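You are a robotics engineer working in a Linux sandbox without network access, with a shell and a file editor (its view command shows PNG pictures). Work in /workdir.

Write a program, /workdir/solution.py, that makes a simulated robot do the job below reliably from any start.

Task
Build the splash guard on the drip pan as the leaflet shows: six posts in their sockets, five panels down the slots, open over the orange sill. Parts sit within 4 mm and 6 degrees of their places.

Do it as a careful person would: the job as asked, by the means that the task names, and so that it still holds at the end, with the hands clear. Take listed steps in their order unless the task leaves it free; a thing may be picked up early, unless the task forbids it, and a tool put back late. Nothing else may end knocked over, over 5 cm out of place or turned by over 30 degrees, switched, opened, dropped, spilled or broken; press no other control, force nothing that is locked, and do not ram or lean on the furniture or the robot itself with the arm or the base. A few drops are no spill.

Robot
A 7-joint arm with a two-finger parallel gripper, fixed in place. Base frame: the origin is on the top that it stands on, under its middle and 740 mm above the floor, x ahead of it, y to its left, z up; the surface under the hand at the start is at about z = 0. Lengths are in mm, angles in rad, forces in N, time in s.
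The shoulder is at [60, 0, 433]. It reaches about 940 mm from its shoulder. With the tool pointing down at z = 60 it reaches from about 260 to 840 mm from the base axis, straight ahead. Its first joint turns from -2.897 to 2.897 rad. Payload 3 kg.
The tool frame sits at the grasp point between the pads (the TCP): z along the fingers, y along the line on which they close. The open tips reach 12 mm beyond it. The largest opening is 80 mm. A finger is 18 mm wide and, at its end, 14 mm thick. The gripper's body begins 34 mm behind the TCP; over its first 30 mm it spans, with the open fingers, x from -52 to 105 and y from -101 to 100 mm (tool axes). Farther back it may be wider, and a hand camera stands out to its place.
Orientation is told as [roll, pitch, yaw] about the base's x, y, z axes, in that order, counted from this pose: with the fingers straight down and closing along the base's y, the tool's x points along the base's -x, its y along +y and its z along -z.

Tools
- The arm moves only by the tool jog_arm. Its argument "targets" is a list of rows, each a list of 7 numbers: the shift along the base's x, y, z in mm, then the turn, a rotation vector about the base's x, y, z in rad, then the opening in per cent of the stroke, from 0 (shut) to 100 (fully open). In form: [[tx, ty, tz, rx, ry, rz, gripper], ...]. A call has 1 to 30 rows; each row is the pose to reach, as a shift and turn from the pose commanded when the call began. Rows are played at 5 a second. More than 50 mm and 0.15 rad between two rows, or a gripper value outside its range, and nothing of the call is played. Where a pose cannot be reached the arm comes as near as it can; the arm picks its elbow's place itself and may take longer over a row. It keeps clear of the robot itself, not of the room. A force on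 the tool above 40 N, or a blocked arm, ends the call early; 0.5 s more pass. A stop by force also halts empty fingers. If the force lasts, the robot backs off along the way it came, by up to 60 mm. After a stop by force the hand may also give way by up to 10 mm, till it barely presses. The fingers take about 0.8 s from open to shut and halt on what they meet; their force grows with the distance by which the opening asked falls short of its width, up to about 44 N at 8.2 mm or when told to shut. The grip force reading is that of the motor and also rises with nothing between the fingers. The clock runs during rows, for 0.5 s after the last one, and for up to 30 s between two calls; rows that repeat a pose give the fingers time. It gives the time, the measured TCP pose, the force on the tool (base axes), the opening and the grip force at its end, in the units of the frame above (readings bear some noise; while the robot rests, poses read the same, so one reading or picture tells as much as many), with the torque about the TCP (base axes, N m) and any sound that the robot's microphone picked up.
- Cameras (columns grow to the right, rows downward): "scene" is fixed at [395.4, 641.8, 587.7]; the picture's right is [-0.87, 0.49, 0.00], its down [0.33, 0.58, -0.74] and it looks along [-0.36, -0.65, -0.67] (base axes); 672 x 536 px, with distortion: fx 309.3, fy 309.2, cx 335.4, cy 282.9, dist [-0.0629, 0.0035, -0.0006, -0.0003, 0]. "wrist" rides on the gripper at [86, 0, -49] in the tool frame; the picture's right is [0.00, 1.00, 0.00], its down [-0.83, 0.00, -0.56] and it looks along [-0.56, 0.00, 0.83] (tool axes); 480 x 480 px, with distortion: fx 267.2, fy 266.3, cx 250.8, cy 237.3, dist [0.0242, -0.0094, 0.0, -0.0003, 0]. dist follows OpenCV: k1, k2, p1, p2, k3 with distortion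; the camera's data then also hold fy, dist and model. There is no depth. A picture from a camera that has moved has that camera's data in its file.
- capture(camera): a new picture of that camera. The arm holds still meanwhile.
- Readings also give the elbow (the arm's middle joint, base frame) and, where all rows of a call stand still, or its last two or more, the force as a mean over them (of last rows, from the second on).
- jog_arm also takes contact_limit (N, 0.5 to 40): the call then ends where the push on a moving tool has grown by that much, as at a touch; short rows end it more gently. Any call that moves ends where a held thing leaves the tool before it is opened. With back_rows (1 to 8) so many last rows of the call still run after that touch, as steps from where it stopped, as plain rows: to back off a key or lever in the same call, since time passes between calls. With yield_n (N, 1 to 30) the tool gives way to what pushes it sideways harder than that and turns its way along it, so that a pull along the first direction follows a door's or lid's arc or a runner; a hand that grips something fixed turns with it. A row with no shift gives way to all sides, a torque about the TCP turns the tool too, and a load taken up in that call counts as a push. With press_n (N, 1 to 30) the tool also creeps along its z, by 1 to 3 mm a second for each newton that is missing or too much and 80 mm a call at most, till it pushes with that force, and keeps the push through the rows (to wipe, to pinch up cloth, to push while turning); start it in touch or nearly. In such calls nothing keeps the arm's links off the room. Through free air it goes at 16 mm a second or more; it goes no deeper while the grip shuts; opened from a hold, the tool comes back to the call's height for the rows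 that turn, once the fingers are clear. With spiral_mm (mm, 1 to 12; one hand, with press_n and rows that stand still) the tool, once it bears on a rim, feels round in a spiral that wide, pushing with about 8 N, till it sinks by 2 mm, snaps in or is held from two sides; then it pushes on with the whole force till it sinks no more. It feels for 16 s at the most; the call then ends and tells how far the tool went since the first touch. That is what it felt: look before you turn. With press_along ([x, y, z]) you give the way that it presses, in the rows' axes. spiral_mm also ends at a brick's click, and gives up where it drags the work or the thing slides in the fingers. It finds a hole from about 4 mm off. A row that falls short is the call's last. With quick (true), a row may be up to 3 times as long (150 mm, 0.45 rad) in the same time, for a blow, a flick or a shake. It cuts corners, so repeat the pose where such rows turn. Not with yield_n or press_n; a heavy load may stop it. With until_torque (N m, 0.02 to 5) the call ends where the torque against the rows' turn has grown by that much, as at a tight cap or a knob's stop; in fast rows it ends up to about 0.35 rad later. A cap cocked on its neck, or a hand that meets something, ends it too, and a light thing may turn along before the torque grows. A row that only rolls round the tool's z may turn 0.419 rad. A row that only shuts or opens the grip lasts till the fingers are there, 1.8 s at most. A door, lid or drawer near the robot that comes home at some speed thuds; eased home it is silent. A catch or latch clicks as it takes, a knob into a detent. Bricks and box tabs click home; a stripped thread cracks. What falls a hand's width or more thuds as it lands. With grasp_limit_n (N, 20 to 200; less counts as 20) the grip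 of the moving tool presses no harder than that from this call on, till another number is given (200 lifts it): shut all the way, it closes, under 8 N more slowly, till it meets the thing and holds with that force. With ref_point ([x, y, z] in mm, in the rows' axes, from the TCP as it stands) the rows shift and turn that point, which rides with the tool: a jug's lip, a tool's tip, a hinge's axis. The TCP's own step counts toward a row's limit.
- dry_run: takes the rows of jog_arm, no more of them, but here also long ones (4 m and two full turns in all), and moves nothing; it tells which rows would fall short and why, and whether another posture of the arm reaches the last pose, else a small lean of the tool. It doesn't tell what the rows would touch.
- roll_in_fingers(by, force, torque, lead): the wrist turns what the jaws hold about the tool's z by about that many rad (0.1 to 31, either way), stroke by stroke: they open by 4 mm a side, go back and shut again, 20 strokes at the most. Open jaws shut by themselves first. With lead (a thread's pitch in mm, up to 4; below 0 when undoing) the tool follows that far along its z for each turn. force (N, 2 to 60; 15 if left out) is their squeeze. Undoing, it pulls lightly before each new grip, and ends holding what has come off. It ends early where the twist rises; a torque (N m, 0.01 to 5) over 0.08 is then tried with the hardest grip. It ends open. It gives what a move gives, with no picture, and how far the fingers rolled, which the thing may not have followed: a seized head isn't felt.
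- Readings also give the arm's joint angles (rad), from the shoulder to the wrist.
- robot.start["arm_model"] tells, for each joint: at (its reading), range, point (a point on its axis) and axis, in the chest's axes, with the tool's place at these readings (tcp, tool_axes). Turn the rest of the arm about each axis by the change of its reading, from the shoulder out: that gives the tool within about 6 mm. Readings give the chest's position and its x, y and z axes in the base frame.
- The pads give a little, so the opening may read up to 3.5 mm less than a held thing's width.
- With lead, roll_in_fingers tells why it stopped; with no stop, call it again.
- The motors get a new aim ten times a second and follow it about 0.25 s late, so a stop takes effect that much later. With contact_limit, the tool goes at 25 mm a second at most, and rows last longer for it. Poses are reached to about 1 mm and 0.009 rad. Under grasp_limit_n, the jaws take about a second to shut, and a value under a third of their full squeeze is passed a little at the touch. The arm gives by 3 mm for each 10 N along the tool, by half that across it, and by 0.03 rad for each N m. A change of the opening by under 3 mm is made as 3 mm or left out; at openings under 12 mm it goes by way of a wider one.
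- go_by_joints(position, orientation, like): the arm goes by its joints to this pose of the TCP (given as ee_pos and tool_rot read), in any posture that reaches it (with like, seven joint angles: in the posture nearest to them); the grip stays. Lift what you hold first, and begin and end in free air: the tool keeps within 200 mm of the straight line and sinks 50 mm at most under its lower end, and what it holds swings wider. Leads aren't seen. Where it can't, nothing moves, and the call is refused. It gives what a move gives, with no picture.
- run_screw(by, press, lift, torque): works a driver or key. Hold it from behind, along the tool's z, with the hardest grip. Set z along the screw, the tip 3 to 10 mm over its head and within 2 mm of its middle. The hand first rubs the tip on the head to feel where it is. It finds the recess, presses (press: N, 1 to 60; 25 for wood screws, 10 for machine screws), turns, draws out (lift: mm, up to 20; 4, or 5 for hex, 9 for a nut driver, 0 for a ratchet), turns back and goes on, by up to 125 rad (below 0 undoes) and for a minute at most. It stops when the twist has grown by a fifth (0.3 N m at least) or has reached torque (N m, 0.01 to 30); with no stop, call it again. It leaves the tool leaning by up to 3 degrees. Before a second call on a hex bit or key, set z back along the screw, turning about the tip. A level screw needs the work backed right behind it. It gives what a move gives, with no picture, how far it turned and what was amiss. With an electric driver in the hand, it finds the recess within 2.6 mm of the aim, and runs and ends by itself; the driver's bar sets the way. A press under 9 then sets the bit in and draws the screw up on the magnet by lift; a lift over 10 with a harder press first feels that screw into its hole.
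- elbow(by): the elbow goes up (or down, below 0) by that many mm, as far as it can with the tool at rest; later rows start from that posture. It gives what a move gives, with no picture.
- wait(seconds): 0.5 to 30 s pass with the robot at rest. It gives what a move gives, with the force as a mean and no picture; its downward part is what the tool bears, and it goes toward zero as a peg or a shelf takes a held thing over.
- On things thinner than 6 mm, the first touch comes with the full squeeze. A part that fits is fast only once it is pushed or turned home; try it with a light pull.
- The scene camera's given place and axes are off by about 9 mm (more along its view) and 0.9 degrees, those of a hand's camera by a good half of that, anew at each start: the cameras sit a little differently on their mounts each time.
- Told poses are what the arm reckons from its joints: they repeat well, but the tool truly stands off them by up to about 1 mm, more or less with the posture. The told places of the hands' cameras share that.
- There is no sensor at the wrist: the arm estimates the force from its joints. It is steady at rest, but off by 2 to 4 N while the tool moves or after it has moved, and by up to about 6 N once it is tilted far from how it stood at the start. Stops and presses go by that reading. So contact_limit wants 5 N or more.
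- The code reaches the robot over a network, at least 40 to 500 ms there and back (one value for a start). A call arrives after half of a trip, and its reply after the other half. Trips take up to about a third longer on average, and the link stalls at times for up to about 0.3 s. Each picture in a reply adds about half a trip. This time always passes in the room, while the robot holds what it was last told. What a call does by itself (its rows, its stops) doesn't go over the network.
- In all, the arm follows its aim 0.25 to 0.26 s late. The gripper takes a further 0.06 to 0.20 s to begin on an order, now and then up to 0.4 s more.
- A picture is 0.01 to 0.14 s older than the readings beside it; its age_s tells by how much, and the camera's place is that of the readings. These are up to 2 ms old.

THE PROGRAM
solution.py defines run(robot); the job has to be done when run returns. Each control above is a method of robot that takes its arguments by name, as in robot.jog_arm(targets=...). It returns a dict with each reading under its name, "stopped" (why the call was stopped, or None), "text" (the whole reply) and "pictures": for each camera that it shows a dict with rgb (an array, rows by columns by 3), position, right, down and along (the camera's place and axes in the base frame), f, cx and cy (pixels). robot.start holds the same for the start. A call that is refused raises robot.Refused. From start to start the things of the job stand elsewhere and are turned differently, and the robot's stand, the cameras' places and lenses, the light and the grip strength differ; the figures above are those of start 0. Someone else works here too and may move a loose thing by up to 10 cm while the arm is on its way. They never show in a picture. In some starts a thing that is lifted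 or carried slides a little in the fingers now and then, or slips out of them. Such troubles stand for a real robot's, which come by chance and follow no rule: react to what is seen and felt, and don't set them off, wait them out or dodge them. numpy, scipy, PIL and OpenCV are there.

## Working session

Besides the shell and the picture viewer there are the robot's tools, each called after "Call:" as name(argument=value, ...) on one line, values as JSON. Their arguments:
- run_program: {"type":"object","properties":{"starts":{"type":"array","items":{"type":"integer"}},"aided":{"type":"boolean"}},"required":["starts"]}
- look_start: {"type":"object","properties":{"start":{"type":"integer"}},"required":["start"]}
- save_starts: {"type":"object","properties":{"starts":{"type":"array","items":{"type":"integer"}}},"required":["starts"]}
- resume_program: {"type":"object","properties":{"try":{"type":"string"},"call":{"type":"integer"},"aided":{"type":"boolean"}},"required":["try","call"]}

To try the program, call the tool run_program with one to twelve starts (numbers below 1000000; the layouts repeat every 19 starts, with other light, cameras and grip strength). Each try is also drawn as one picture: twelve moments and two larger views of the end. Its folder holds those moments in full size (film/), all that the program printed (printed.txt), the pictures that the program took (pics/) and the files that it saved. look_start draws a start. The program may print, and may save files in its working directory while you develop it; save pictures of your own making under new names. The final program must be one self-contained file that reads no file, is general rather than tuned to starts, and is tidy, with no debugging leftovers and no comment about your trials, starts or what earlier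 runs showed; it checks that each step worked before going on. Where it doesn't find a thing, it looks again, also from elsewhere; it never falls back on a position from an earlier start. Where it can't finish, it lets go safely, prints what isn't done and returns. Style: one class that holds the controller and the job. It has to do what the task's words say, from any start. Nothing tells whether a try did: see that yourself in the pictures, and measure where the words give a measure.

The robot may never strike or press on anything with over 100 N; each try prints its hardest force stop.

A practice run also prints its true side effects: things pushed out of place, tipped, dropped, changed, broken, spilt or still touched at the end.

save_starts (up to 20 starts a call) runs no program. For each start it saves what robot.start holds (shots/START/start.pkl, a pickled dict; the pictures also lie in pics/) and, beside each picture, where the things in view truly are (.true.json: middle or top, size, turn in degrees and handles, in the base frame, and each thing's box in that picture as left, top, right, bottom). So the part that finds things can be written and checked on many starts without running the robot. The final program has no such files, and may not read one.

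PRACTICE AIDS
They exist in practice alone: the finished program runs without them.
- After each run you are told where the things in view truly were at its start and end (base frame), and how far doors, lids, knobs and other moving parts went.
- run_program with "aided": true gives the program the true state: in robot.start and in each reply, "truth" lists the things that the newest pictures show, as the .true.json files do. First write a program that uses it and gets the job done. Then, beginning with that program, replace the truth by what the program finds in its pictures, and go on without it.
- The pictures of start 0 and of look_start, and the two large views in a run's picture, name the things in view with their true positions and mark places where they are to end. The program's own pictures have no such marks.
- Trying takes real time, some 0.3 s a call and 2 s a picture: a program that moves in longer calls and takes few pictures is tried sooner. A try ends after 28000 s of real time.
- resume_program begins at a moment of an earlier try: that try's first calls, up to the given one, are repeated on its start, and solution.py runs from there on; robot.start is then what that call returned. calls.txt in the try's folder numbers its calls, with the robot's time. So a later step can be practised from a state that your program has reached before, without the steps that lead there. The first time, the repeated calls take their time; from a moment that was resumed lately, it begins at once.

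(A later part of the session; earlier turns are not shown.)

```bash
cd /workdir; cat src/24_fallen.py src/25_kinds.py src/23_held.py src/22_panel.py; cat dev/mk.py; cat dev/br.sh; ls dev
```

```text
# ---------------------------------------------------------------- a part that has fallen
# Its lying frame is in its middle: x along it (a post's from foot to top), y across it, z up.
# POST_LYING and PANEL_LYING place that frame in the part's own.
# Its rim is a list of sides; on a round part, a sample's z tells how far a slanting view moves it along x.

POST_HALF = (POST_BODY + POST_FOOT) / 2
POST_LYING = pose(-POST_HALF * UP, turn([0, -np.pi / 2, 0]))
PANEL_LYING = pose(-PANEL_HEIGHT / 2 * UP, turn([np.pi / 2, 0, 0]))
POST_RIM = [segment((-30, POST_RADIUS, 0), (48, POST_RADIUS, 0), (0, 1, 0), 18),
            segment((-30, -POST_RADIUS, 0), (48, -POST_RADIUS, 0), (0, -1, 0), 18),
            segment((POST_HALF, -5, 11), (POST_HALF, 5, 11), (1, 0, 0), 6),
            np.concatenate([segment((-50, 7, -4), (-41, 7, -8), (0, 1, 0), 6),
                            segment((-50, -7, -4), (-41, -7, -8), (0, -1, 0), 6),
                            segment((-POST_HALF, -2, -4), (-POST_HALF, 2, -4), (-1, 0, 0), 3)])]
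PANEL_RIM = [moved(half, side) for half in HALVES for side in (
    segment((-EDGE_HALF, PANEL_HEIGHT / 2, 0), (EDGE_HALF, PANEL_HEIGHT / 2, 0), (0, 1, 0), 18),
    segment((PANEL_LENGTH / 2, -36, 0), (PANEL_LENGTH / 2, 36, 0), (1, 0, 0), 12))]


def rim_pixels(view, kind, trials, points):
    """For each trial frame: where the view shows these points of a part that lies there."""
    along, across, slant = trials[:, :3, 0], trials[:, :3, 1], 0.0
    if kind.is_round:
        sight = trials[:, :3, 3] - view.frame[:3, 3]
        across = np.cross(along, sight)
        length = np.linalg.norm(across, axis=1, keepdims=True) + 1e-9
        across, slant = across / length, np.abs((along * sight).sum(1, keepdims=True)) / length
    return project(view, trials[:, None, :3, 3] + points @ np.stack([along, across, slant * along], 1))


def rim_colour(view, kind, image, trials, reach):
    """For each trial frame and each side of the rim: how much, up to 1, the part's colour stands out there."""
    sides = [side[1::3] for side in kind.rim]
    rim = np.concatenate(sides)
    inner, outer = (rim_pixels(view, kind, trials, rim[:, 0] + way * reach * rim[:, 2]) for way in (-1, 1))
    steps = np.tanh((sample(image, inner) - sample(image, outer)) / kind.rim_contrast)
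    return edge_means(steps * in_picture(view, outer), sides)


def rim_sharpness(view, kind, image, trials, reach):
    """For each trial frame and each side of the rim: how clearly, up to 1, an edge of any colour runs there."""
    rim = np.concatenate(kind.rim)
    on = rim_pixels(view, kind, trials, rim[:, 0])
    along = rim_pixels(view, kind, trials, rim[:, 0] + rim[:, 1]) - on
    along *= reach / (np.linalg.norm(along, axis=2, keepdims=True) + 1e-9)
    over, beside = (np.linalg.norm(sample(image, on + way) - sample(image, on - way), axis=2)
                    for way in (along[..., ::-1] * (1, -1), along))
    return edge_means(np.tanh(np.maximum(over - beside, 0) / 0.12) * in_picture(view, on), kind.rim)


def resting_frames(kind, centre, half, count, random):
    """A spread of the ways in which a part may have come to rest: flat, aslant, leaning or on edge."""
    roll, pitch = np.where(random.random((2, count)) < [[0.6], [0.15]], random.uniform(-1.75, 1.75, (2, count)),
                           0.3 * random.normal(size=(2, count)) * random.random((2, count)))
    frames = np.tile(np.eye(4), (count, 1, 1))
    frames[:, :3, :3] = Rotation.from_euler("xyz", np.c_[roll, pitch, random.uniform(-np.pi, np.pi, count)]).as_matrix()
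    frames[:, :2, 3] = centre[:2] + random.uniform(-half, half, (count, 2))
    frames[:, 2, 3] = np.abs(frames[:, 2, :3]) @ kind.extent + kind.thickness / 2 + random.triangular(0, 8, 36, count)
    return frames


def search_fallen(views, kind, centre, half, is_free, random):
    """The frame of a part that two of the views show near the centre, where is_free allows, and its mark."""
    images = {rim_colour: [cv2.GaussianBlur(getattr(view, kind.channel), (0, 0), 1.0) for view in views],
              rim_sharpness: [np.log(cv2.GaussianBlur(view.rgb, (0, 0), 0.9) + 15) for view in views]}
    count = 20000

    def outcome(test, trials, reach, strictness=0.25):
        """How the test turns out in the best views; the stricter, the more the worst side counts."""
        sides = np.array([np.vstack([test(view, kind, image, trials[k:k + count], reach) for k in range(0, len(trials), count)])
                          for view, image in zip(views, images[test])])
        each = np.sort((1 - strictness) * sides.mean(2) + strictness * sides.min(2), 0)
        return 0.5 * each[-2] + 0.5 * np.maximum(each[-3:], 0).mean(0)

    def marks(trials, reach, strictness=0.25):
        colour = outcome(rim_colour, trials, max(reach, 3.0))
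        return colour if reach > 5 else 0.4 * colour + 0.6 * outcome(rim_sharpness, trials, max(reach, 1.5), strictness)

    trials = resting_frames(kind, centre, half, 60000 + int(6 * half ** 2), random)
    for reach, keep in ((11.0, 2000), (9.0, 1000), (7.0, 500), (5.0, 200), (3.5, 80), (2.5, 30), (1.5, 15), (1.0, 8)):
        trials = trials[is_free(trials)]
        if not len(trials):
            return None, 0.0
        trials = trials[np.argsort(-marks(trials, reach))[:100 * keep]]
        cells = np.c_[trials[:, :3, 3] / 50, np.abs(trials[:, :3, 0]), np.abs(trials[:, :3, 2]) * (not kind.is_round)]
        kept = trials[np.sort(np.unique(np.round(1.25 * cells), axis=0, return_index=True)[1])[:keep]]
        kept = np.concatenate([kept, kept @ HALVES[1]])
        scatter = reach * random.normal(size=(count, 6)) * random.uniform(0.05, 1, (count, 1))
        trials = kept[random.integers(len(kept), size=count)]
        trials[:, :3, :3] = trials[:, :3, :3] @ turn(scatter[:, 3:] * (0.025, 0.018, 0.015))
        trials[:, :3, 3] += 0.8 * scatter[:, :3]
        trials = np.concatenate([kept, trials])
    final = marks(kept, 2.5, 1.0)
    best = kept[final.argmax()]
    along, normal = best[:3, 0], UP if kind.is_round else best[:3, 2] * np.sign(best[2, 2])
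    across = np.cross(normal, along) / np.linalg.norm(np.cross(normal, along))
    return pose(best[:3, 3], np.c_[along, across, np.cross(along, across)]), final.max()


def locate_disc(view, frame, half):
    """The frame of the empty socket that shows within half of the given one, or None."""
    grid = plan_grid(frame, half + 16, half + 16, 1.0)
    for spot in peaks(disc_scores(view, grid, 1.0)[16:-16, 16:-16], 1, 0.35, 1):
        disc, borne = fit_edges(view, view.gray, disc_samples([0]) - outline(SOCKET_PLACES[0], 0, 0),
                                pose(grid[16:-16, 16:-16][spot], frame[:3, :3]), (2, 2, 0.01, 1e-4, 1e-4, 1e-4), (2.5, 1.5), 3)
        if borne.mean() > 0.7:
            return disc
    return None


def locate_post(view, frame, half):
    """The frame of the post whose top shows within half of the given one, or None."""
    for top, _ in spot_post_tops(view, frame[:3, 3], half, 1):
        top, share = fit_post_top(view, top)
        if share > 0.5:
            return min((top @ third for third in THIRDS), key=lambda turned: gap(turned, frame)[1])
    return None


def locate_panel(view, frame, half):
    """The frame of the panel whose top edge shows within half of the given one's line, or None."""
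    for top, mark in spot_panel_tops(view, frame, 1, half, 1):
        top, share = fit_panel_top(view, top)
        if share > 0.5 and mark > 0.5:
            return shifted(top, top[:3, 0] * ((frame[:3, 3] - top[:3, 3]) @ top[:3, 0]))
    return None


# ---------------------------------------------------------------- the kinds of part
# turns: the part's symmetries. grasps: tool frames in the part's frame. points, corners: its upper body and its ends.
# entry: how deep it goes into its seat. drops: from how high it may be let go. hover, step_back, step_aside: from
# where the seat is sighted. slack: how it may slide in the fingers. store: the box round its full stock.
# stock: the frames of the parts that stand ready, or None till they are looked for. placed: the filled seats.

def post_kind():
    styles = [(yaw, tilt) for tilt in np.radians([0, 12, -12, 22, -22, 32, 42]) for yaw in (np.pi / 3, 0.0)]
    ring = POST_RADIUS * heading(np.arange(8) * np.pi / 4)
    return Record(name="post", turns=THIRDS, thickness=2 * POST_RADIUS, opening=44.0, entry=POST_FOOT,
                  seats=[socket @ pose(UP * POST_BODY) for socket in SOCKETS],
                  grasps=[third @ hand_pose(-12 * UP, yaw, tilt) for yaw, tilt in styles for third in THIRDS],
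                  grasp_costs=np.repeat([6 * abs(tilt) + 2 * (tilt < 0) + 0.5 * (yaw == 0) for yaw, tilt in styles], 3),
                  points=np.vstack([ring - depth * UP for depth in (0, 20, 40, 60, 80)]),
                  corners=np.array([0 * UP, -2 * POST_HALF * UP]),
                  drops=(0.0,), hover=62.0, step_back=30.0, step_aside=0.0,
                  dithers=[(0, 0), (0, 0), (1.5, 0), (-0.8, 1.3), (-0.8, -1.3)], press_at=(0, 0),
                  locate=locate_post, silhouette=post_silhouette, contrast=0.5, slack=(4, 0.5, 4, 0.004, 0.07, 0.003),
                  lying=POST_LYING, is_round=True, extent=(45, 0, 0), rim=POST_RIM, channel="is_blue", rim_contrast=0.6,
                  store=[(-382, -62, 0), (-228, 52, HOLDER_TOP_Z)], stock=None, placed=set())


def panel_kind():
    styles = [(0, 0), (12, 0), (-18, 0), (34, 0), (-34, 0), (18, 15), (34, 15), (18, 30), (34, 30), (34, 42),
              (52, 32), (52, 44), (59, 45), (54, 55)]
    middles = (SOCKET_PLACES[:-1] + SOCKET_PLACES[1:]) / 2
    return Record(name="panel", turns=HALVES, thickness=PANEL_THICK, opening=26.0, entry=POST_BODY,
                  seats=[upright(middle + UP * PANEL_HEIGHT, (k + 2) * np.pi / 3) for k, middle in enumerate(middles)],
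                  grasps=[half @ hand_pose((offset, 0, -6 if offset > 55 else -9), 0.0, math.radians(tilt))
                          for offset, tilt in styles for half in HALVES],
                  grasp_costs=np.repeat([abs(offset) / 12 + tilt / 10 for offset, tilt in styles], 2),
                  points=np.array([(x, 0, -z) for x in np.linspace(-0.5, 0.5, 11) * PANEL_LENGTH for z in (0, 20, 40, 60)]),
                  corners=np.array([(end * PANEL_LENGTH / 2, 0, -z) for end in (-1, 1) for z in (0, PANEL_HEIGHT)]),
                  drops=(0.0, 10.0, 20.0, 30.0), hover=107.0, step_back=0.0, step_aside=40.0,
                  dithers=[(0, 0), (0, 0), (2, 0), (-2, 0), (0, 2), (0, -2), (4, 0), (-4, 0)], press_at=(0, 35, -35, 0),
                  locate=locate_panel, silhouette=panel_silhouette, contrast=0.15, slack=(4, 0.5, 4, 0.004, 0.07, 0.003),
                  lying=PANEL_LYING, is_round=False, extent=(PANEL_LENGTH / 2, PANEL_HEIGHT / 2, 0), rim=PANEL_RIM,
                  channel="pale", rim_contrast=0.12,
                  store=[(237, -120, 0), (363, 112, RACK_TOP_Z)], stock=None, placed=set())


def pinched_kind(panels):
    """A panel that is held across its long edges, with the fingers pointing at its face."""
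    upside_down = pose(-PANEL_HEIGHT * UP, turn([np.pi, 0, 0]))
    return Record(**{**vars(panels), "turns": HALVES + [half @ upside_down for half in HALVES],
                     "thickness": PANEL_HEIGHT - 1, "drops": (44.0, 52.0, 60.0, 68.0), "step_aside": 0.0,
                     "silhouette": face_silhouette, "slack": (4, 0.5, 2, 0.03, 0.06, 0.01)})


# ---------------------------------------------------------------- a part in the fingers
# A silhouette is a list of features that count equally; a feature is a list of edges that all have to show.

def post_silhouette(eye):
    """A post as seen from above and aside: its flanks, the near rim of its shoulder and its top."""
    facing = math.atan2(eye[1], eye[0])
    grazing = math.acos(min(POST_RADIUS / np.hypot(*eye[:2]), 1.0))
    flanks = [segment(POST_RADIUS * heading(angle) - 28 * UP, POST_RADIUS * heading(angle) - (POST_BODY - 2) * UP,
                      heading(angle), 14) for angle in (facing - grazing, facing + grazing)]
    angles = facing + np.linspace(-1.15, 1.15, 25)
    shoulder = arc(POST_RADIUS, angles[np.abs((angles + np.pi / 3) % (2 * np.pi / 3) - np.pi / 3) > 0.36], -POST_BODY)
    return [[np.concatenate(flanks)], [shoulder], [POST_TOP[::2]]]


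def panel_silhouette(eye):
    """The strip that a panel's narrow faces show to an eye in its plane: its long sides, its ends and its bends."""
    half = np.array([(PANEL_LENGTH / 2, 0, PANEL_CHAMFER - PANEL_HEIGHT), (PANEL_LENGTH / 2, 0, -PANEL_CHAMFER), (EDGE_HALF, 0, 0)])
    corners = np.vstack([half * (-1, 1, 1), half[::-1]])
    bearings = np.arctan2(corners[:, 0] - eye[0], eye[2] - corners[:, 2])
    corners = corners[bearings.argmin():bearings.argmax() + 1]
    rim = np.concatenate([np.linspace(a, b, 50) for a, b in zip(corners, corners[1:])])
    bearings = np.arctan2(rim[:, 0] - eye[0], eye[2] - rim[:, 2])
    side = np.array([0.0, 1.0, 0.0])

    def flanks(first, last, count):
        wanted = np.linspace(first, last, count)
        points = np.stack([np.interp(wanted, bearings, coordinate) for coordinate in rim.T], 1)
        tangents = np.c_[np.cos(wanted), 0 * wanted, np.sin(wanted)]
        return [outline(points + way * side * PANEL_THICK / 2, tangents, way * side) for way in (-1, 1)]

    def across(corner):
        return segment(corner - 0.8 * side, corner + 0.8 * side, (1, 0, 0), 3)

    first, last = bearings[[0, -1]]
    bends = [across(corner) for corner in corners[1:-1] if np.linalg.norm(corner - eye) < 110]
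    return [flanks(first + 0.05, last - 0.05, 24), flanks(first + 0.012, first + 0.04, 4) + [across(corners[0])],
            flanks(last - 0.04, last - 0.012, 4) + [across(corners[-1])]] + ([[np.concatenate(bends)]] if bends else [])


def face_silhouette(_):
    """A panel as seen from one of its faces."""
    return [[moved(PANEL_LYING, np.concatenate(PANEL_RIM[::2]))], [moved(PANEL_LYING, PANEL_RIM[1])], [moved(PANEL_LYING, PANEL_RIM[3])]]


def fit_held(view, kind, held):
    """A part's frame in the tool's after it may have slid between the pads, and how clearly (0 to 1) it shows there."""
    image = np.log(cv2.GaussianBlur(view.rgb, (0, 0), 0.8) + 15)
    features = [[moved(held, edge) for edge in feature]
                for feature in kind.silhouette(apply(inverse(view.tool @ held), view.frame[:3, 3]))]
    features = features[:1] + [feature for feature in features[1:]
                               if in_picture(view, project(view, apply(view.tool, feature[-1][:, 0])), 6).any()]
    edges = [edge for feature in features for edge in feature]
    edge, spread = np.concatenate(edges), np.array(kind.slack)

    def marks(slides, reach):
        spins, shifts = view.tool[:3, :3] @ turn(slides[:, 3:]), apply(view.tool, slides[:, :3])
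        on, along = (project(view, points @ spins.transpose(0, 2, 1) + shifts[:, None])
                     for points in (edge[:, 0], edge[:, 0] + 0.1 * edge[:, 1]))
        across = reach * (along - on)[..., ::-1] * (1, -1) / (np.linalg.norm(along - on, axis=2, keepdims=True) + 1e-9)
        steps = np.linalg.norm(sample(image, on - across) - sample(image, on + across), axis=2)
        means = edge_means(steps / (steps + kind.contrast), edges)
        return np.minimum.reduceat(means, np.cumsum([0] + [len(feature) for feature in features[:-1]]), axis=1).mean(1)

    random, kept = np.random.default_rng(0), np.zeros((1, 6))
    for width, count, reach in ((1.0, 16000, 3.0), (0.25, 6000, 2.5), (0.1, 3000, 2.0), (0.04, 1500, 1.5), (0.02, 1000, 1.5)):
        scatter = width * spread * random.normal(size=(count, 6)) * random.uniform(0.1, 1.3, (count, 1))
        trials = np.vstack([kept, kept[random.integers(len(kept), size=count)] + scatter])
        kept = trials[np.argsort(0.05 * np.linalg.norm(trials / spread, axis=1) - marks(trials, reach))[:50]]
    tool, _ = fit_edges(view, view.rgb, edge, nudged(view.tool, kept[0]), (0.7, 0.5, 0.7, 0.01, 0.007, 0.004), (1.5,), 1.2)
    return inverse(view.tool) @ tool @ held, marks(kept[:1], 1.5)[0]


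# ---------------------------------------------------------------- panels
# A panel's frame lies in the middle of its top edge, x along it, z up.

HALVES = [upright((0, 0, 0), k * np.pi) for k in range(2)]
EDGE_HALF = PANEL_LENGTH / 2 - PANEL_CHAMFER
PANEL_TOP = np.concatenate([segment((-EDGE_HALF + 2, side * PANEL_THICK / 2, 0), (EDGE_HALF - 2, side * PANEL_THICK / 2, 0),
                                    (0, side, 0), 24) for side in (-1, 1)])


def spot_panel_tops(view, frame, half_x, half_y, most):
    """Frames and marks of the bright top edges that lie about along the frame's x, best first."""
    step = 0.75
    offsets = plan_grid(pose(), PANEL_LENGTH / 2 + 6, 6, step)
    template = (np.clip((PANEL_THICK / 2 - np.abs(offsets[..., 1])) / step + 0.5, 0, 1)
                * np.clip((PANEL_LENGTH / 2 - 1 - np.abs(offsets[..., 0])) / step + 0.5, 0, 1))
    rows, columns = np.array(template.shape) // 2
    found = []
    for yaw in np.radians(np.arange(-4.5, 4.6, 1.5)):
        turned = frame @ upright((0, 0, 0), yaw)
        grid = plan_grid(turned, half_x + columns * step, half_y + rows * step, step)
        flat, covered = rectify(view, view.white, grid)
        ridge = cv2.morphologyEx(flat, cv2.MORPH_TOPHAT, np.ones((11, 1)))
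        score = (match(np.minimum(ridge, 0.2), template, 0.015) * covered)[rows:-rows, columns:-columns]
        grid, best = grid[rows:-rows, columns:-columns], score.argmax(1)
        for row, _ in peaks(score.max(1, keepdims=True), 15 / step, 0.35, most + 2):
            found.append((pose(grid[row, best[row]], turned[:3, :3]), score[row, best[row]]))
    tops = []
    for top, mark in sorted(found, key=lambda item: -item[1]):
        if all(abs((top[:3, 3] - other[:3, 3]) @ frame[:3, 1]) > 15 for other, _ in tops):
            tops.append((top, mark))
    return tops[:most]


def fit_panel_top(view, frame):
    """The top edge's exact line at the given height, and the share of its outline that shows."""
    frame, borne = fit_edges(view, view.white, PANEL_TOP, frame, (0.01, 2, 0.01, 1e-4, 1e-4, 0.03), (2.5, 1.5), 0.02)
    return frame, borne.mean()


"""python3 dev/mk.py [RUN START CALL] [drops=[('panel',n_placed,height,dx,dy),..]] [stop=N installs] [extra=file] -> dev solution.py"""
import sys,re
exec(open('/workdir/dev/ld.py').read())
a=[x for x in sys.argv[1:] if '=' not in x]; o=dict(x.split('=',1) for x in sys.argv[1:] if '=' in x)
src=''.join(open(f).read() for f in sorted(glob.glob('/workdir/src/*.py')))
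t=f"\n\nDROPS={o.get('drops','[]')}\nSTOP={o.get('stop',99)}\n"
if a:
    run,st,call=map(int,a); L=load(run,st); T={}
    for _,_,r in L[:call+1]:
        for x in r.get('truth') or []: T[x['name']]=x
    B,P=T['splash guard kit board'],T['hexagonal drip pan']; pl={'post':[],'panel':[]}
    for l in open(rundir(run,st)+'/printed.txt'):
        m=re.match(r'install@(\d+) == (\w+) (\d)',l)
        if m and int(m[1])<=call: pl[m[2]].append(int(m[3]))
    t+=f"RESUME=({(*B['centre'][:2],B['yaw'])},{(*P['centre'][:2],P['yaw'])},{mount_of(run,st).tolist()},{pl['post']},{pl['panel']})\n"
else: t+="RESUME=None\n"
print(t.strip())
open('/workdir/solution.py','w').write(src+t+open('/workdir/dev/xbase.py').read()+open('/workdir/dev/inject.py').read()+(open(o['extra']).read() if 'extra' in o else '')+open('/workdir/dev/footer.py').read())
import ast; ast.parse(open('/workdir/solution.py').read())
# brief of a run: only the unusual lines
for d in "$@"; do echo "=== $d"; grep -v -e '^  #' -e '^\s*$' runs/$d/printed.txt | python3 -c "
import sys,re
for l in sys.stdin:
    l=l.rstrip()
    if l.startswith('fit_held'):
        v=[float(x) for x in re.findall(r'-?\d+\.\d+',l)]
        if max(map(abs,v[:6]))<2.5 and v[6]>0.42: continue
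    if l.startswith('sight_corners') and 'none' not in l and max(abs(float(x)) for x in re.findall(r'-?\d+\.\d+',l))<4: continue
    if l.startswith('locate_') and 'NONE' not in l and max(abs(float(x)) for x in re.findall(r'-?\d+\.\d+',l))<2.5: continue
    if l.startswith('insert') and 'proud' in l and abs(float(l.split()[-1]))<2.5: continue
    if l.startswith('install'): print(l.split('@')[1].split()[0]+l.split()[2][1],end=' '); continue
    if l.startswith(('mount','cpu','find_pan','inspect')): continue
    if l.startswith('survey'): print(l.split()[0],l.count('[')-1,end='; '); continue
    print(l[:130])
"; done
ba.py
ba0.py
base.py
br.sh
build.sh
cam.py
e1.py
e2.py
e3.py
e4.py
e5.py
e6.py
ed.py
footer.py
h4.py
heldpics.py
inject.py
job1.py
kin.py
ld.py
mk.py
mk_fset.py
mont.py
off.py
old_21_held.py
ov.py
p1.py
p2.py
refs.py
replay.py
room.py
sim.py
slides.py
t1.py
t_fallen.py
t_fmark.py
t_fs.py
t_held.py
t_held2.py
t_plan.py
t_reseat.py
tri.py
xbase.py
```

```bash
cd /workdir; cat src/20_vision.py
```

```text
# ---------------------------------------------------------------- pictures

def camera_frame(picture):
    axes = np.c_[picture["right"], picture["down"], picture["along"]]
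    return pose(picture["position"], Rotation.from_matrix(axes).as_matrix())


def make_view(picture, mount=np.eye(4), mount_error=np.zeros(6)):
    """A picture with the frames of its camera and of what carries it, and the channels that tell the parts apart."""
    rgb, told = picture["rgb"].astype(np.float32), camera_frame(picture)
    matrix = np.array([[picture["f"], 0, picture["cx"]], [0, picture.get("fy", picture["f"]), picture["cy"]], [0, 0, 1]])
    red, green, blue = np.moveaxis(rgb, 2, 0)
    is_blue = ((blue > 1.25 * red + 4) & (blue > 1.15 * green + 2)).astype(np.float32)
    return Record(told=told, frame=nudged(told, mount_error), tool=told @ inverse(mount), matrix=matrix,
                  distortion=np.array(picture.get("dist", np.zeros(5)), float), rgb=rgb, gray=rgb.mean(2),
                  blue=blue - 0.75 * red, white=np.log(0.7 * blue + 0.3 * green + 10),
                  pale=np.log(blue + 10) - 0.55 * np.log(red + 10) - 0.5 * is_blue, is_blue=is_blue,
                  is_orange=((red > 1.55 * green + 6) & (red > 2.2 * blue) & (red > 60)).astype(np.float32))


def project(view, points):
    local = (np.asarray(points, float) - view.frame[:3, 3]) @ view.frame[:3, :3]
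    depth = np.maximum(local[..., 2], 1e-3)
    x, y = local[..., 0] / depth, local[..., 1] / depth
    r2 = np.minimum(x * x + y * y, 3.0)
    k1, k2, p1, p2, k3 = view.distortion
    radial = 1 + r2 * (k1 + r2 * (k2 + r2 * k3))
    u = x * radial + 2 * p1 * x * y + p2 * (r2 + 2 * x * x)
    v = y * radial + p1 * (r2 + 2 * y * y) + 2 * p2 * x * y
    return np.stack([view.matrix[0, 0] * u + view.matrix[0, 2], view.matrix[1, 1] * v + view.matrix[1, 2]], -1)


def rays(view, pixels):
    flat = cv2.undistortPoints(np.asarray(pixels, float).reshape(-1, 1, 2), view.matrix, view.distortion)[:, 0]
    return np.c_[flat, np.ones(len(flat))] @ view.frame[:3, :3].T


def on_plane(view, pixels, height):
    directions = rays(view, pixels)
    return view.frame[:3, 3] + directions * (height - view.frame[2, 3]) / np.minimum(directions[:, 2:], -1e-3)


def in_picture(view, pixels, border=3):
    size = np.array(view.gray.shape[::-1])
    return ((pixels > border) & (pixels < size - 1 - border)).all(-1)


def sample(image, pixels):
    """The image's values at a table of pixels."""
    pixels = pixels.astype(np.float32)
    return cv2.remap(image, pixels[..., 0], pixels[..., 1], cv2.INTER_LINEAR, borderMode=cv2.BORDER_REPLICATE)


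def plan_grid(frame, half_x, half_y, step):
    """Points of the frame's x-y plane, laid out as a picture."""
    x, y = np.meshgrid(np.arange(-half_x, half_x + step / 2, step), np.arange(-half_y, half_y + step / 2, step))
    return apply(frame, np.stack([x, y, np.zeros_like(x)], -1))


def rectify(view, image, grid):
    """The image as it lies on the grid's points, and where it covers them."""
    pixels = project(view, grid)
    return sample(image, pixels), in_picture(view, pixels, 1)


def match(image, template, floor):
    """Normalised correlation at each pixel; the floor keeps flat regions from scoring."""
    template = (template - template.mean()) / template.std()
    mean = cv2.blur(image, template.shape[::-1])
    variance = np.maximum(cv2.blur(image * image, template.shape[::-1]) - mean * mean, 0)
    return cv2.filter2D(image, -1, (template / template.size).astype(np.float32)) / np.sqrt(variance + floor ** 2)


def peaks(score, spacing, least, most):
    """The best local maxima, as (row, column)."""
    score, found = score.copy(), []
    while len(found) < most and score.max() > least:
        row, column = np.unravel_index(score.argmax(), score.shape)
        found.append((row, column))
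        cv2.circle(score, (int(column), int(row)), int(spacing), -1, -1)
    return found


def outline(points, tangents, outwards):
    """Samples of an edge: where it is, how it runs and which way leads from its bright side to its dark side."""
    return np.stack(np.broadcast_arrays(points, tangents, outwards), -2).reshape(-1, 3, 3).astype(float)


def segment(a, b, outward, count):
    a, b = np.asarray(a, float), np.asarray(b, float)
    return outline(a + np.outer((np.arange(count) + 0.5) / count, b - a), (b - a) / np.linalg.norm(b - a), outward)


def arc(radius, angles, height=0.0):
    return outline(radius * heading(angles) + UP * height, heading(np.asarray(angles) + np.pi / 2), heading(angles))


def moved(frame, edge):
    edge = edge @ frame[:3, :3].T
    edge[:, 0] += frame[:3, 3]
    return edge


def edge_means(values, edges):
    """From rows of values for the samples of all the edges, the mean over each edge."""
    counts = np.array([len(edge) for edge in edges])
    return np.add.reduceat(values, np.cumsum(counts) - counts, axis=1) / counts


def find_edges(view, image, edge, reach, contrast):
    """Where the picture shows each sample of the edge: pixels, normals and which were found.

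    In an image of several channels any change of colour counts, whichever side is the brighter.
    """
    pixels = project(view, edge[:, 0])
    run = project(view, edge[:, 0] + 0.1 * edge[:, 1]) - pixels
    normals = run[:, ::-1] * (1, -1) / (np.linalg.norm(run, axis=1, keepdims=True) + 1e-9)
    side = ((project(view, edge[:, 0] + 0.1 * edge[:, 2]) - pixels) * normals).sum(1, keepdims=True)
    normals = np.where(side < 0, -normals, normals)
    offsets = np.arange(-reach - 1.5, reach + 1.6, 0.25)
    profile = sample(image, pixels[:, None] + offsets[:, None] * normals[:, None])
    drop = -4 * ndimage.gaussian_filter1d(profile, 2.5, axis=1, order=1, mode="nearest")
    if image.ndim == 3:
        drop = np.sqrt((drop ** 2).mean(2))
    best = 6 + (drop * (1 - 0.4 * (offsets / reach) ** 2))[:, 6:-6].argmax(1)
    rows = np.arange(len(edge))
    for _ in range(3):
        best += (drop[rows, best + 1] > drop[rows, best]).astype(int) - (drop[rows, best - 1] > drop[rows, best])
    before, peak, after = drop[rows, best - 1], drop[rows, best], drop[rows, best + 1]
    offset = offsets[best] + 0.25 * np.clip(0.5 * (before - after) / np.minimum(before - 2 * peak + after, -1e-6), -1, 1)
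    pixels = pixels + offset[:, None] * normals
    return pixels, normals, (peak > contrast) & (np.abs(offset) < reach) & in_picture(view, pixels)


def fit_edges(view, image, edge, frame, spread, reaches, contrast=2.0):
    """Moves the frame till its edge lies on the picture's.

    spread tells how far each of its six freedoms is expected to be off. Returns the frame and, for each
    sample of the edge, whether the picture bears it out.
    """
    spread = np.r_[spread, 0.3]
    change = np.zeros(7)
    for reach in reaches:
        pixels, normals, found = find_edges(view, image, moved(nudged(frame, change * spread), edge), reach, contrast)

        def misses(trial):
            seen = project(view, apply(nudged(frame, trial * spread), edge[:, 0]))
            return ((seen - pixels) * normals).sum(1) + trial[6] * spread[6]

        def residuals(trial):
            miss = misses(trial)[found] / 0.5
            scale = max(reach / 2, 1.0)
            return np.r_[np.sign(miss) * scale * np.sqrt(np.log1p((miss / scale) ** 2)), trial]

        change = least_squares(residuals, change, max_nfev=12).x
    return nudged(frame, change * spread), found & (np.abs(misses(change)) < 0.9)


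# ---------------------------------------------------------------- the pan
# Its frame lies in the middle of the rim's plane; socket k is at k * 60 degrees, the sill between sockets 5 and 0.

SOCKETS = [upright(SOCKET_CIRCLE * heading(k * np.pi / 3), k * np.pi / 3) for k in range(6)]
SOCKET_PLACES = np.array([socket[:3, 3] for socket in SOCKETS])
DISC_SAMPLES = 32
DISCS = np.concatenate([moved(socket, arc(DISC_RADIUS, np.arange(DISC_SAMPLES) * 2 * np.pi / DISC_SAMPLES))
                        for socket in SOCKETS])


def disc_scores(view, grid, step):
    """How much each grid point looks like a white disc with a dark hole."""
    flat, covered = rectify(view, np.log(view.gray + 10), grid)
    radius = np.linalg.norm(plan_grid(pose(), 16, 16, step), axis=2)
    template = cv2.GaussianBlur(((radius < DISC_RADIUS) & (radius > 7)).astype(np.float32), (0, 0), 1.5 / step)
    return match(flat, template, 0.12) * covered


def sill_scores(view, frame):
    """For each side of the pan, the share of it that is orange."""
    shares = np.linspace(0.25, 0.75, 9)[:, None, None]
    points = SOCKET_PLACES * (1 - shares) + np.roll(SOCKET_PLACES, 1, 0) * shares + 10 * UP
    pixels = project(view, apply(frame, points))
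    return (sample(cv2.dilate(view.is_orange, np.ones((3, 3))), pixels) * in_picture(view, pixels)).mean(0)


def search_pan(view, centre, half, slack, with_posts=False):
    """The pan's rough frame from its sockets, or the posts in them, and its sill; or None."""
    step = 2.0
    grid = plan_grid(pose((centre[0], centre[1], RIM_Z)), half, half, step)
    score = disc_scores(view, grid, step)
    found = [(grid[spot], score[spot]) for spot in peaks(score, 20 / step, 0.3, 40)]
    if with_posts:
        tops = spot_post_tops(view, (centre[0], centre[1], RIM_Z + POST_BODY), half, 16, 1.5)
        found += [(top[:3, 3] - POST_BODY * UP, mark) for top, mark in tops]
    if len(found) < 3:
        return None
    places, marks = map(np.array, zip(*found))
    best, best_mark = None, 0.0
    for a in places:
        for b in places[np.abs(np.linalg.norm(places - a, axis=1) - SOCKET_CIRCLE) < slack]:
            yaw = math.atan2(*(b - a)[1::-1]) - 2 * np.pi / 3
            frame = upright((a + b) / 2 - SOCKET_CIRCLE * math.cos(np.pi / 6) * heading(yaw + np.pi / 6), yaw)
            distances = np.linalg.norm(apply(frame, SOCKET_PLACES)[:, None] - places, axis=2)
            near, nearest = distances.min(1) < 1.5 * slack, distances.argmin(1)
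            if near.sum() < 3:
                continue
            frame = align(SOCKET_PLACES[near], places[nearest[near]])
            sill = sill_scores(view, frame)
            mark = marks[nearest[near]].sum() + 2 * sill.max()
            if sill.max() > 0.5 and mark > best_mark:
                best, best_mark = frame @ upright((0, 0, 0), sill.argmax() * np.pi / 3), mark
    return best


def align(model, seen, weights=None):
    """The upright frame that lays the model's points on those seen."""
    middles = [np.average(points, 0, weights) for points in (model, seen)]
    a, b = (model - middles[0]) @ (1, 1j, 0), (seen - middles[1]) @ (1, 1j, 0)
    yaw = np.angle(np.average(b * a.conj(), weights=weights))
    return upright(middles[1] - turn(UP * yaw) @ middles[0], yaw)


def spot_sockets(view, frame, half):
    """The sockets that show near where the frame has them: their numbers and pixels."""
    numbers, pixels = [], []
    for k, socket in enumerate(SOCKETS):
        grid = plan_grid(frame @ socket, half + 16, half + 16, 1.0)
        score = disc_scores(view, grid, 1.0)[16:-16, 16:-16]
        for spot in peaks(score, 1, 0.45, 1):
            pixel = project(view, grid[16:-16, 16:-16][spot])
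            if in_picture(view, pixel, 8):
                numbers.append(k)
                pixels.append(pixel)
    return numbers, np.array(pixels).reshape(-1, 2)


def disc_samples(numbers):
    return DISCS.reshape(6, DISC_SAMPLES, 3, 3)[list(numbers)].reshape(-1, 3, 3)


FINGER_TIPS = np.concatenate([segment((9, side * 42, FINGER_TIP), (9, side * 49, FINGER_TIP), (0, 0, -1), 30)
                              for side in (-1, 1)])


def fit_mount(views, frame):
    """The hand camera's mounting error and the pan's frame, from views of the sockets and the open fingers."""
    spread = np.array([6, 6, 10, 0.012, 0.012, 0.012, 50, 50, 0.05, 0.004, 0.004, 0.3, 0.3, 3.0])
    spotted = [spot_sockets(view, frame, 26) for view in views]
    sights = [(view, numbers, pixels) for view, (numbers, pixels) in zip(views, spotted) if len(numbers) >= 2]
    if len(sights) < 3:
        return None

    def place(trial):
        for view in views:
            view.frame = nudged(view.told, trial[:6] * spread[:6])
        return nudged(frame, trial[6:12] * spread[6:12])

    def centre_misses(trial):
        pan = place(trial)
        return np.concatenate([(project(view, apply(pan, SOCKET_PLACES[numbers])) - pixels).ravel()
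                               for view, numbers, pixels in sights] + [0.5 * trial])

    def edges(trial):
        """Each edge with its view, its image, and by how many pixels it seems shifted."""
        pan, (bloom, tip_shift) = place(trial), trial[12:] * spread[12:]
        return ([(view, view.gray, moved(pan, disc_samples(numbers)), bloom) for view, numbers, _ in sights]
                + [(views[0], fingers, moved(views[0].tool, FINGER_TIPS), tip_shift)])

    def edge_misses(trial):
        misses = [((project(view, edge[:, 0]) - pixels) * normals).sum(1)[found] + shift
                  for (view, _, edge, shift), (pixels, normals, found) in zip(edges(trial), seen)]
        return np.concatenate(misses + [0.3 * trial])

    fingers = np.mean([view.gray for view in views], 0)
    change = least_squares(centre_misses, np.zeros(len(spread)), loss="soft_l1").x
    for tip_reach, loss in ((15.0, "soft_l1"), (4.0, "cauchy")):
        seen = [find_edges(view, image, edge, tip_reach if image is fingers else 2.5, 3.0)
                for view, image, edge, _ in edges(change)]
        result = least_squares(edge_misses, change, loss=loss, f_scale=0.4)
        change = result.x
    if np.percentile(np.abs(result.fun), 75) > 0.7:
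        return None
    return change[:6] * spread[:6], place(change)


# ---------------------------------------------------------------- posts
# A post's frame lies in the middle of its top, z up along it, x through one of its three slots.

THIRDS = [upright((0, 0, 0), k * 2 * np.pi / 3) for k in range(3)]


def post_top_outline():
    lip = math.sqrt(POST_RADIUS ** 2 - NOTCH_HALF ** 2)
    first = math.asin(NOTCH_HALF / POST_RADIUS) + 0.12
    third = np.concatenate([arc(POST_RADIUS - 0.1, np.linspace(first, 2 * np.pi / 3 - first, 10)),
                            segment((4, NOTCH_HALF, 0), (lip - 0.7, NOTCH_HALF, 0), (0, -1, 0), 6),
                            segment((4, -NOTCH_HALF, 0), (lip - 0.7, -NOTCH_HALF, 0), (0, 1, 0), 6),
                            segment((CORE_RADIUS, -2, 0), (CORE_RADIUS, 2, 0), (1, 0, 0), 3)])
    return np.concatenate([moved(frame, third) for frame in THIRDS])


POST_TOP = post_top_outline()


def post_top_template(yaw, step):
    points = plan_grid(upright((0, 0, 0), -yaw), 14, 14, step)
    depth = POST_RADIUS - np.linalg.norm(points, axis=2)
    for frame in THIRDS:
        local = apply(frame, points)
        depth = np.minimum(depth, np.maximum(CORE_RADIUS - local[..., 0], np.abs(local[..., 1]) - NOTCH_HALF))
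    return np.clip(0.5 + depth / (1.5 * step), 0, 1)


def spot_post_tops(view, centre, half, most, step=1.0):
    """Frames and marks of the post tops that show at the centre's height around it, best first."""
    grid = plan_grid(pose(centre), half + 14, half + 14, step)
    flat, covered = rectify(view, np.maximum(view.blue, 0), grid)
    yaws = np.arange(20) * np.pi / 30
    scores = np.array([match(flat, post_top_template(yaw, step), 4.0) for yaw in yaws]) * covered
    inner = round(14 / step)
    scores, grid = scores[:, inner:-inner, inner:-inner], grid[inner:-inner, inner:-inner]
    best = scores.max(0)
    return [(upright(grid[spot], yaws[scores[:, spot[0], spot[1]].argmax()]), best[spot])
            for spot in peaks(best, 24 / step, 0.5, most)]


def fit_post_top(view, frame):
    """The top's exact frame at the given height, and the share of its outline that shows."""
    frame, borne = fit_edges(view, view.blue, POST_TOP, frame, (3, 3, 0.01, 1e-4, 1e-4, 0.2), (3.0, 2.0, 1.5), 1.5)
    return frame, borne.mean()


def search_holder(views, centre, half):
    """The frame of the holder's grid of posts (x either way along it) and the share of them that shows blue."""
    step = 6.0
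    grid = plan_grid(pose((centre[0], centre[1], 0)), half, half, step)
    blue, seen = 0.0, 0.5
    for view in views:
        for height in (40, 56, 72, 88, 104):
            flat, covered = rectify(view, cv2.blur(view.is_blue, (3, 3)), grid + height * UP)
            blue, seen = blue + flat * covered, seen + covered
    columns = (blue / seen).astype(np.float32)
    best = (0.0, None)
    for yaw in np.arange(0, np.pi, np.pi / 60):
        offsets = HOLDER_GRID @ turn(UP * yaw)[:2, :2].T / step
        score = np.mean([ndimage.shift(columns, -offset[::-1], order=1) for offset in offsets], 0)
        if score.max() > best[0]:
            best = (score.max(), upright(grid[np.unravel_index(score.argmax(), score.shape)], yaw))
    return best[1], best[0]
```

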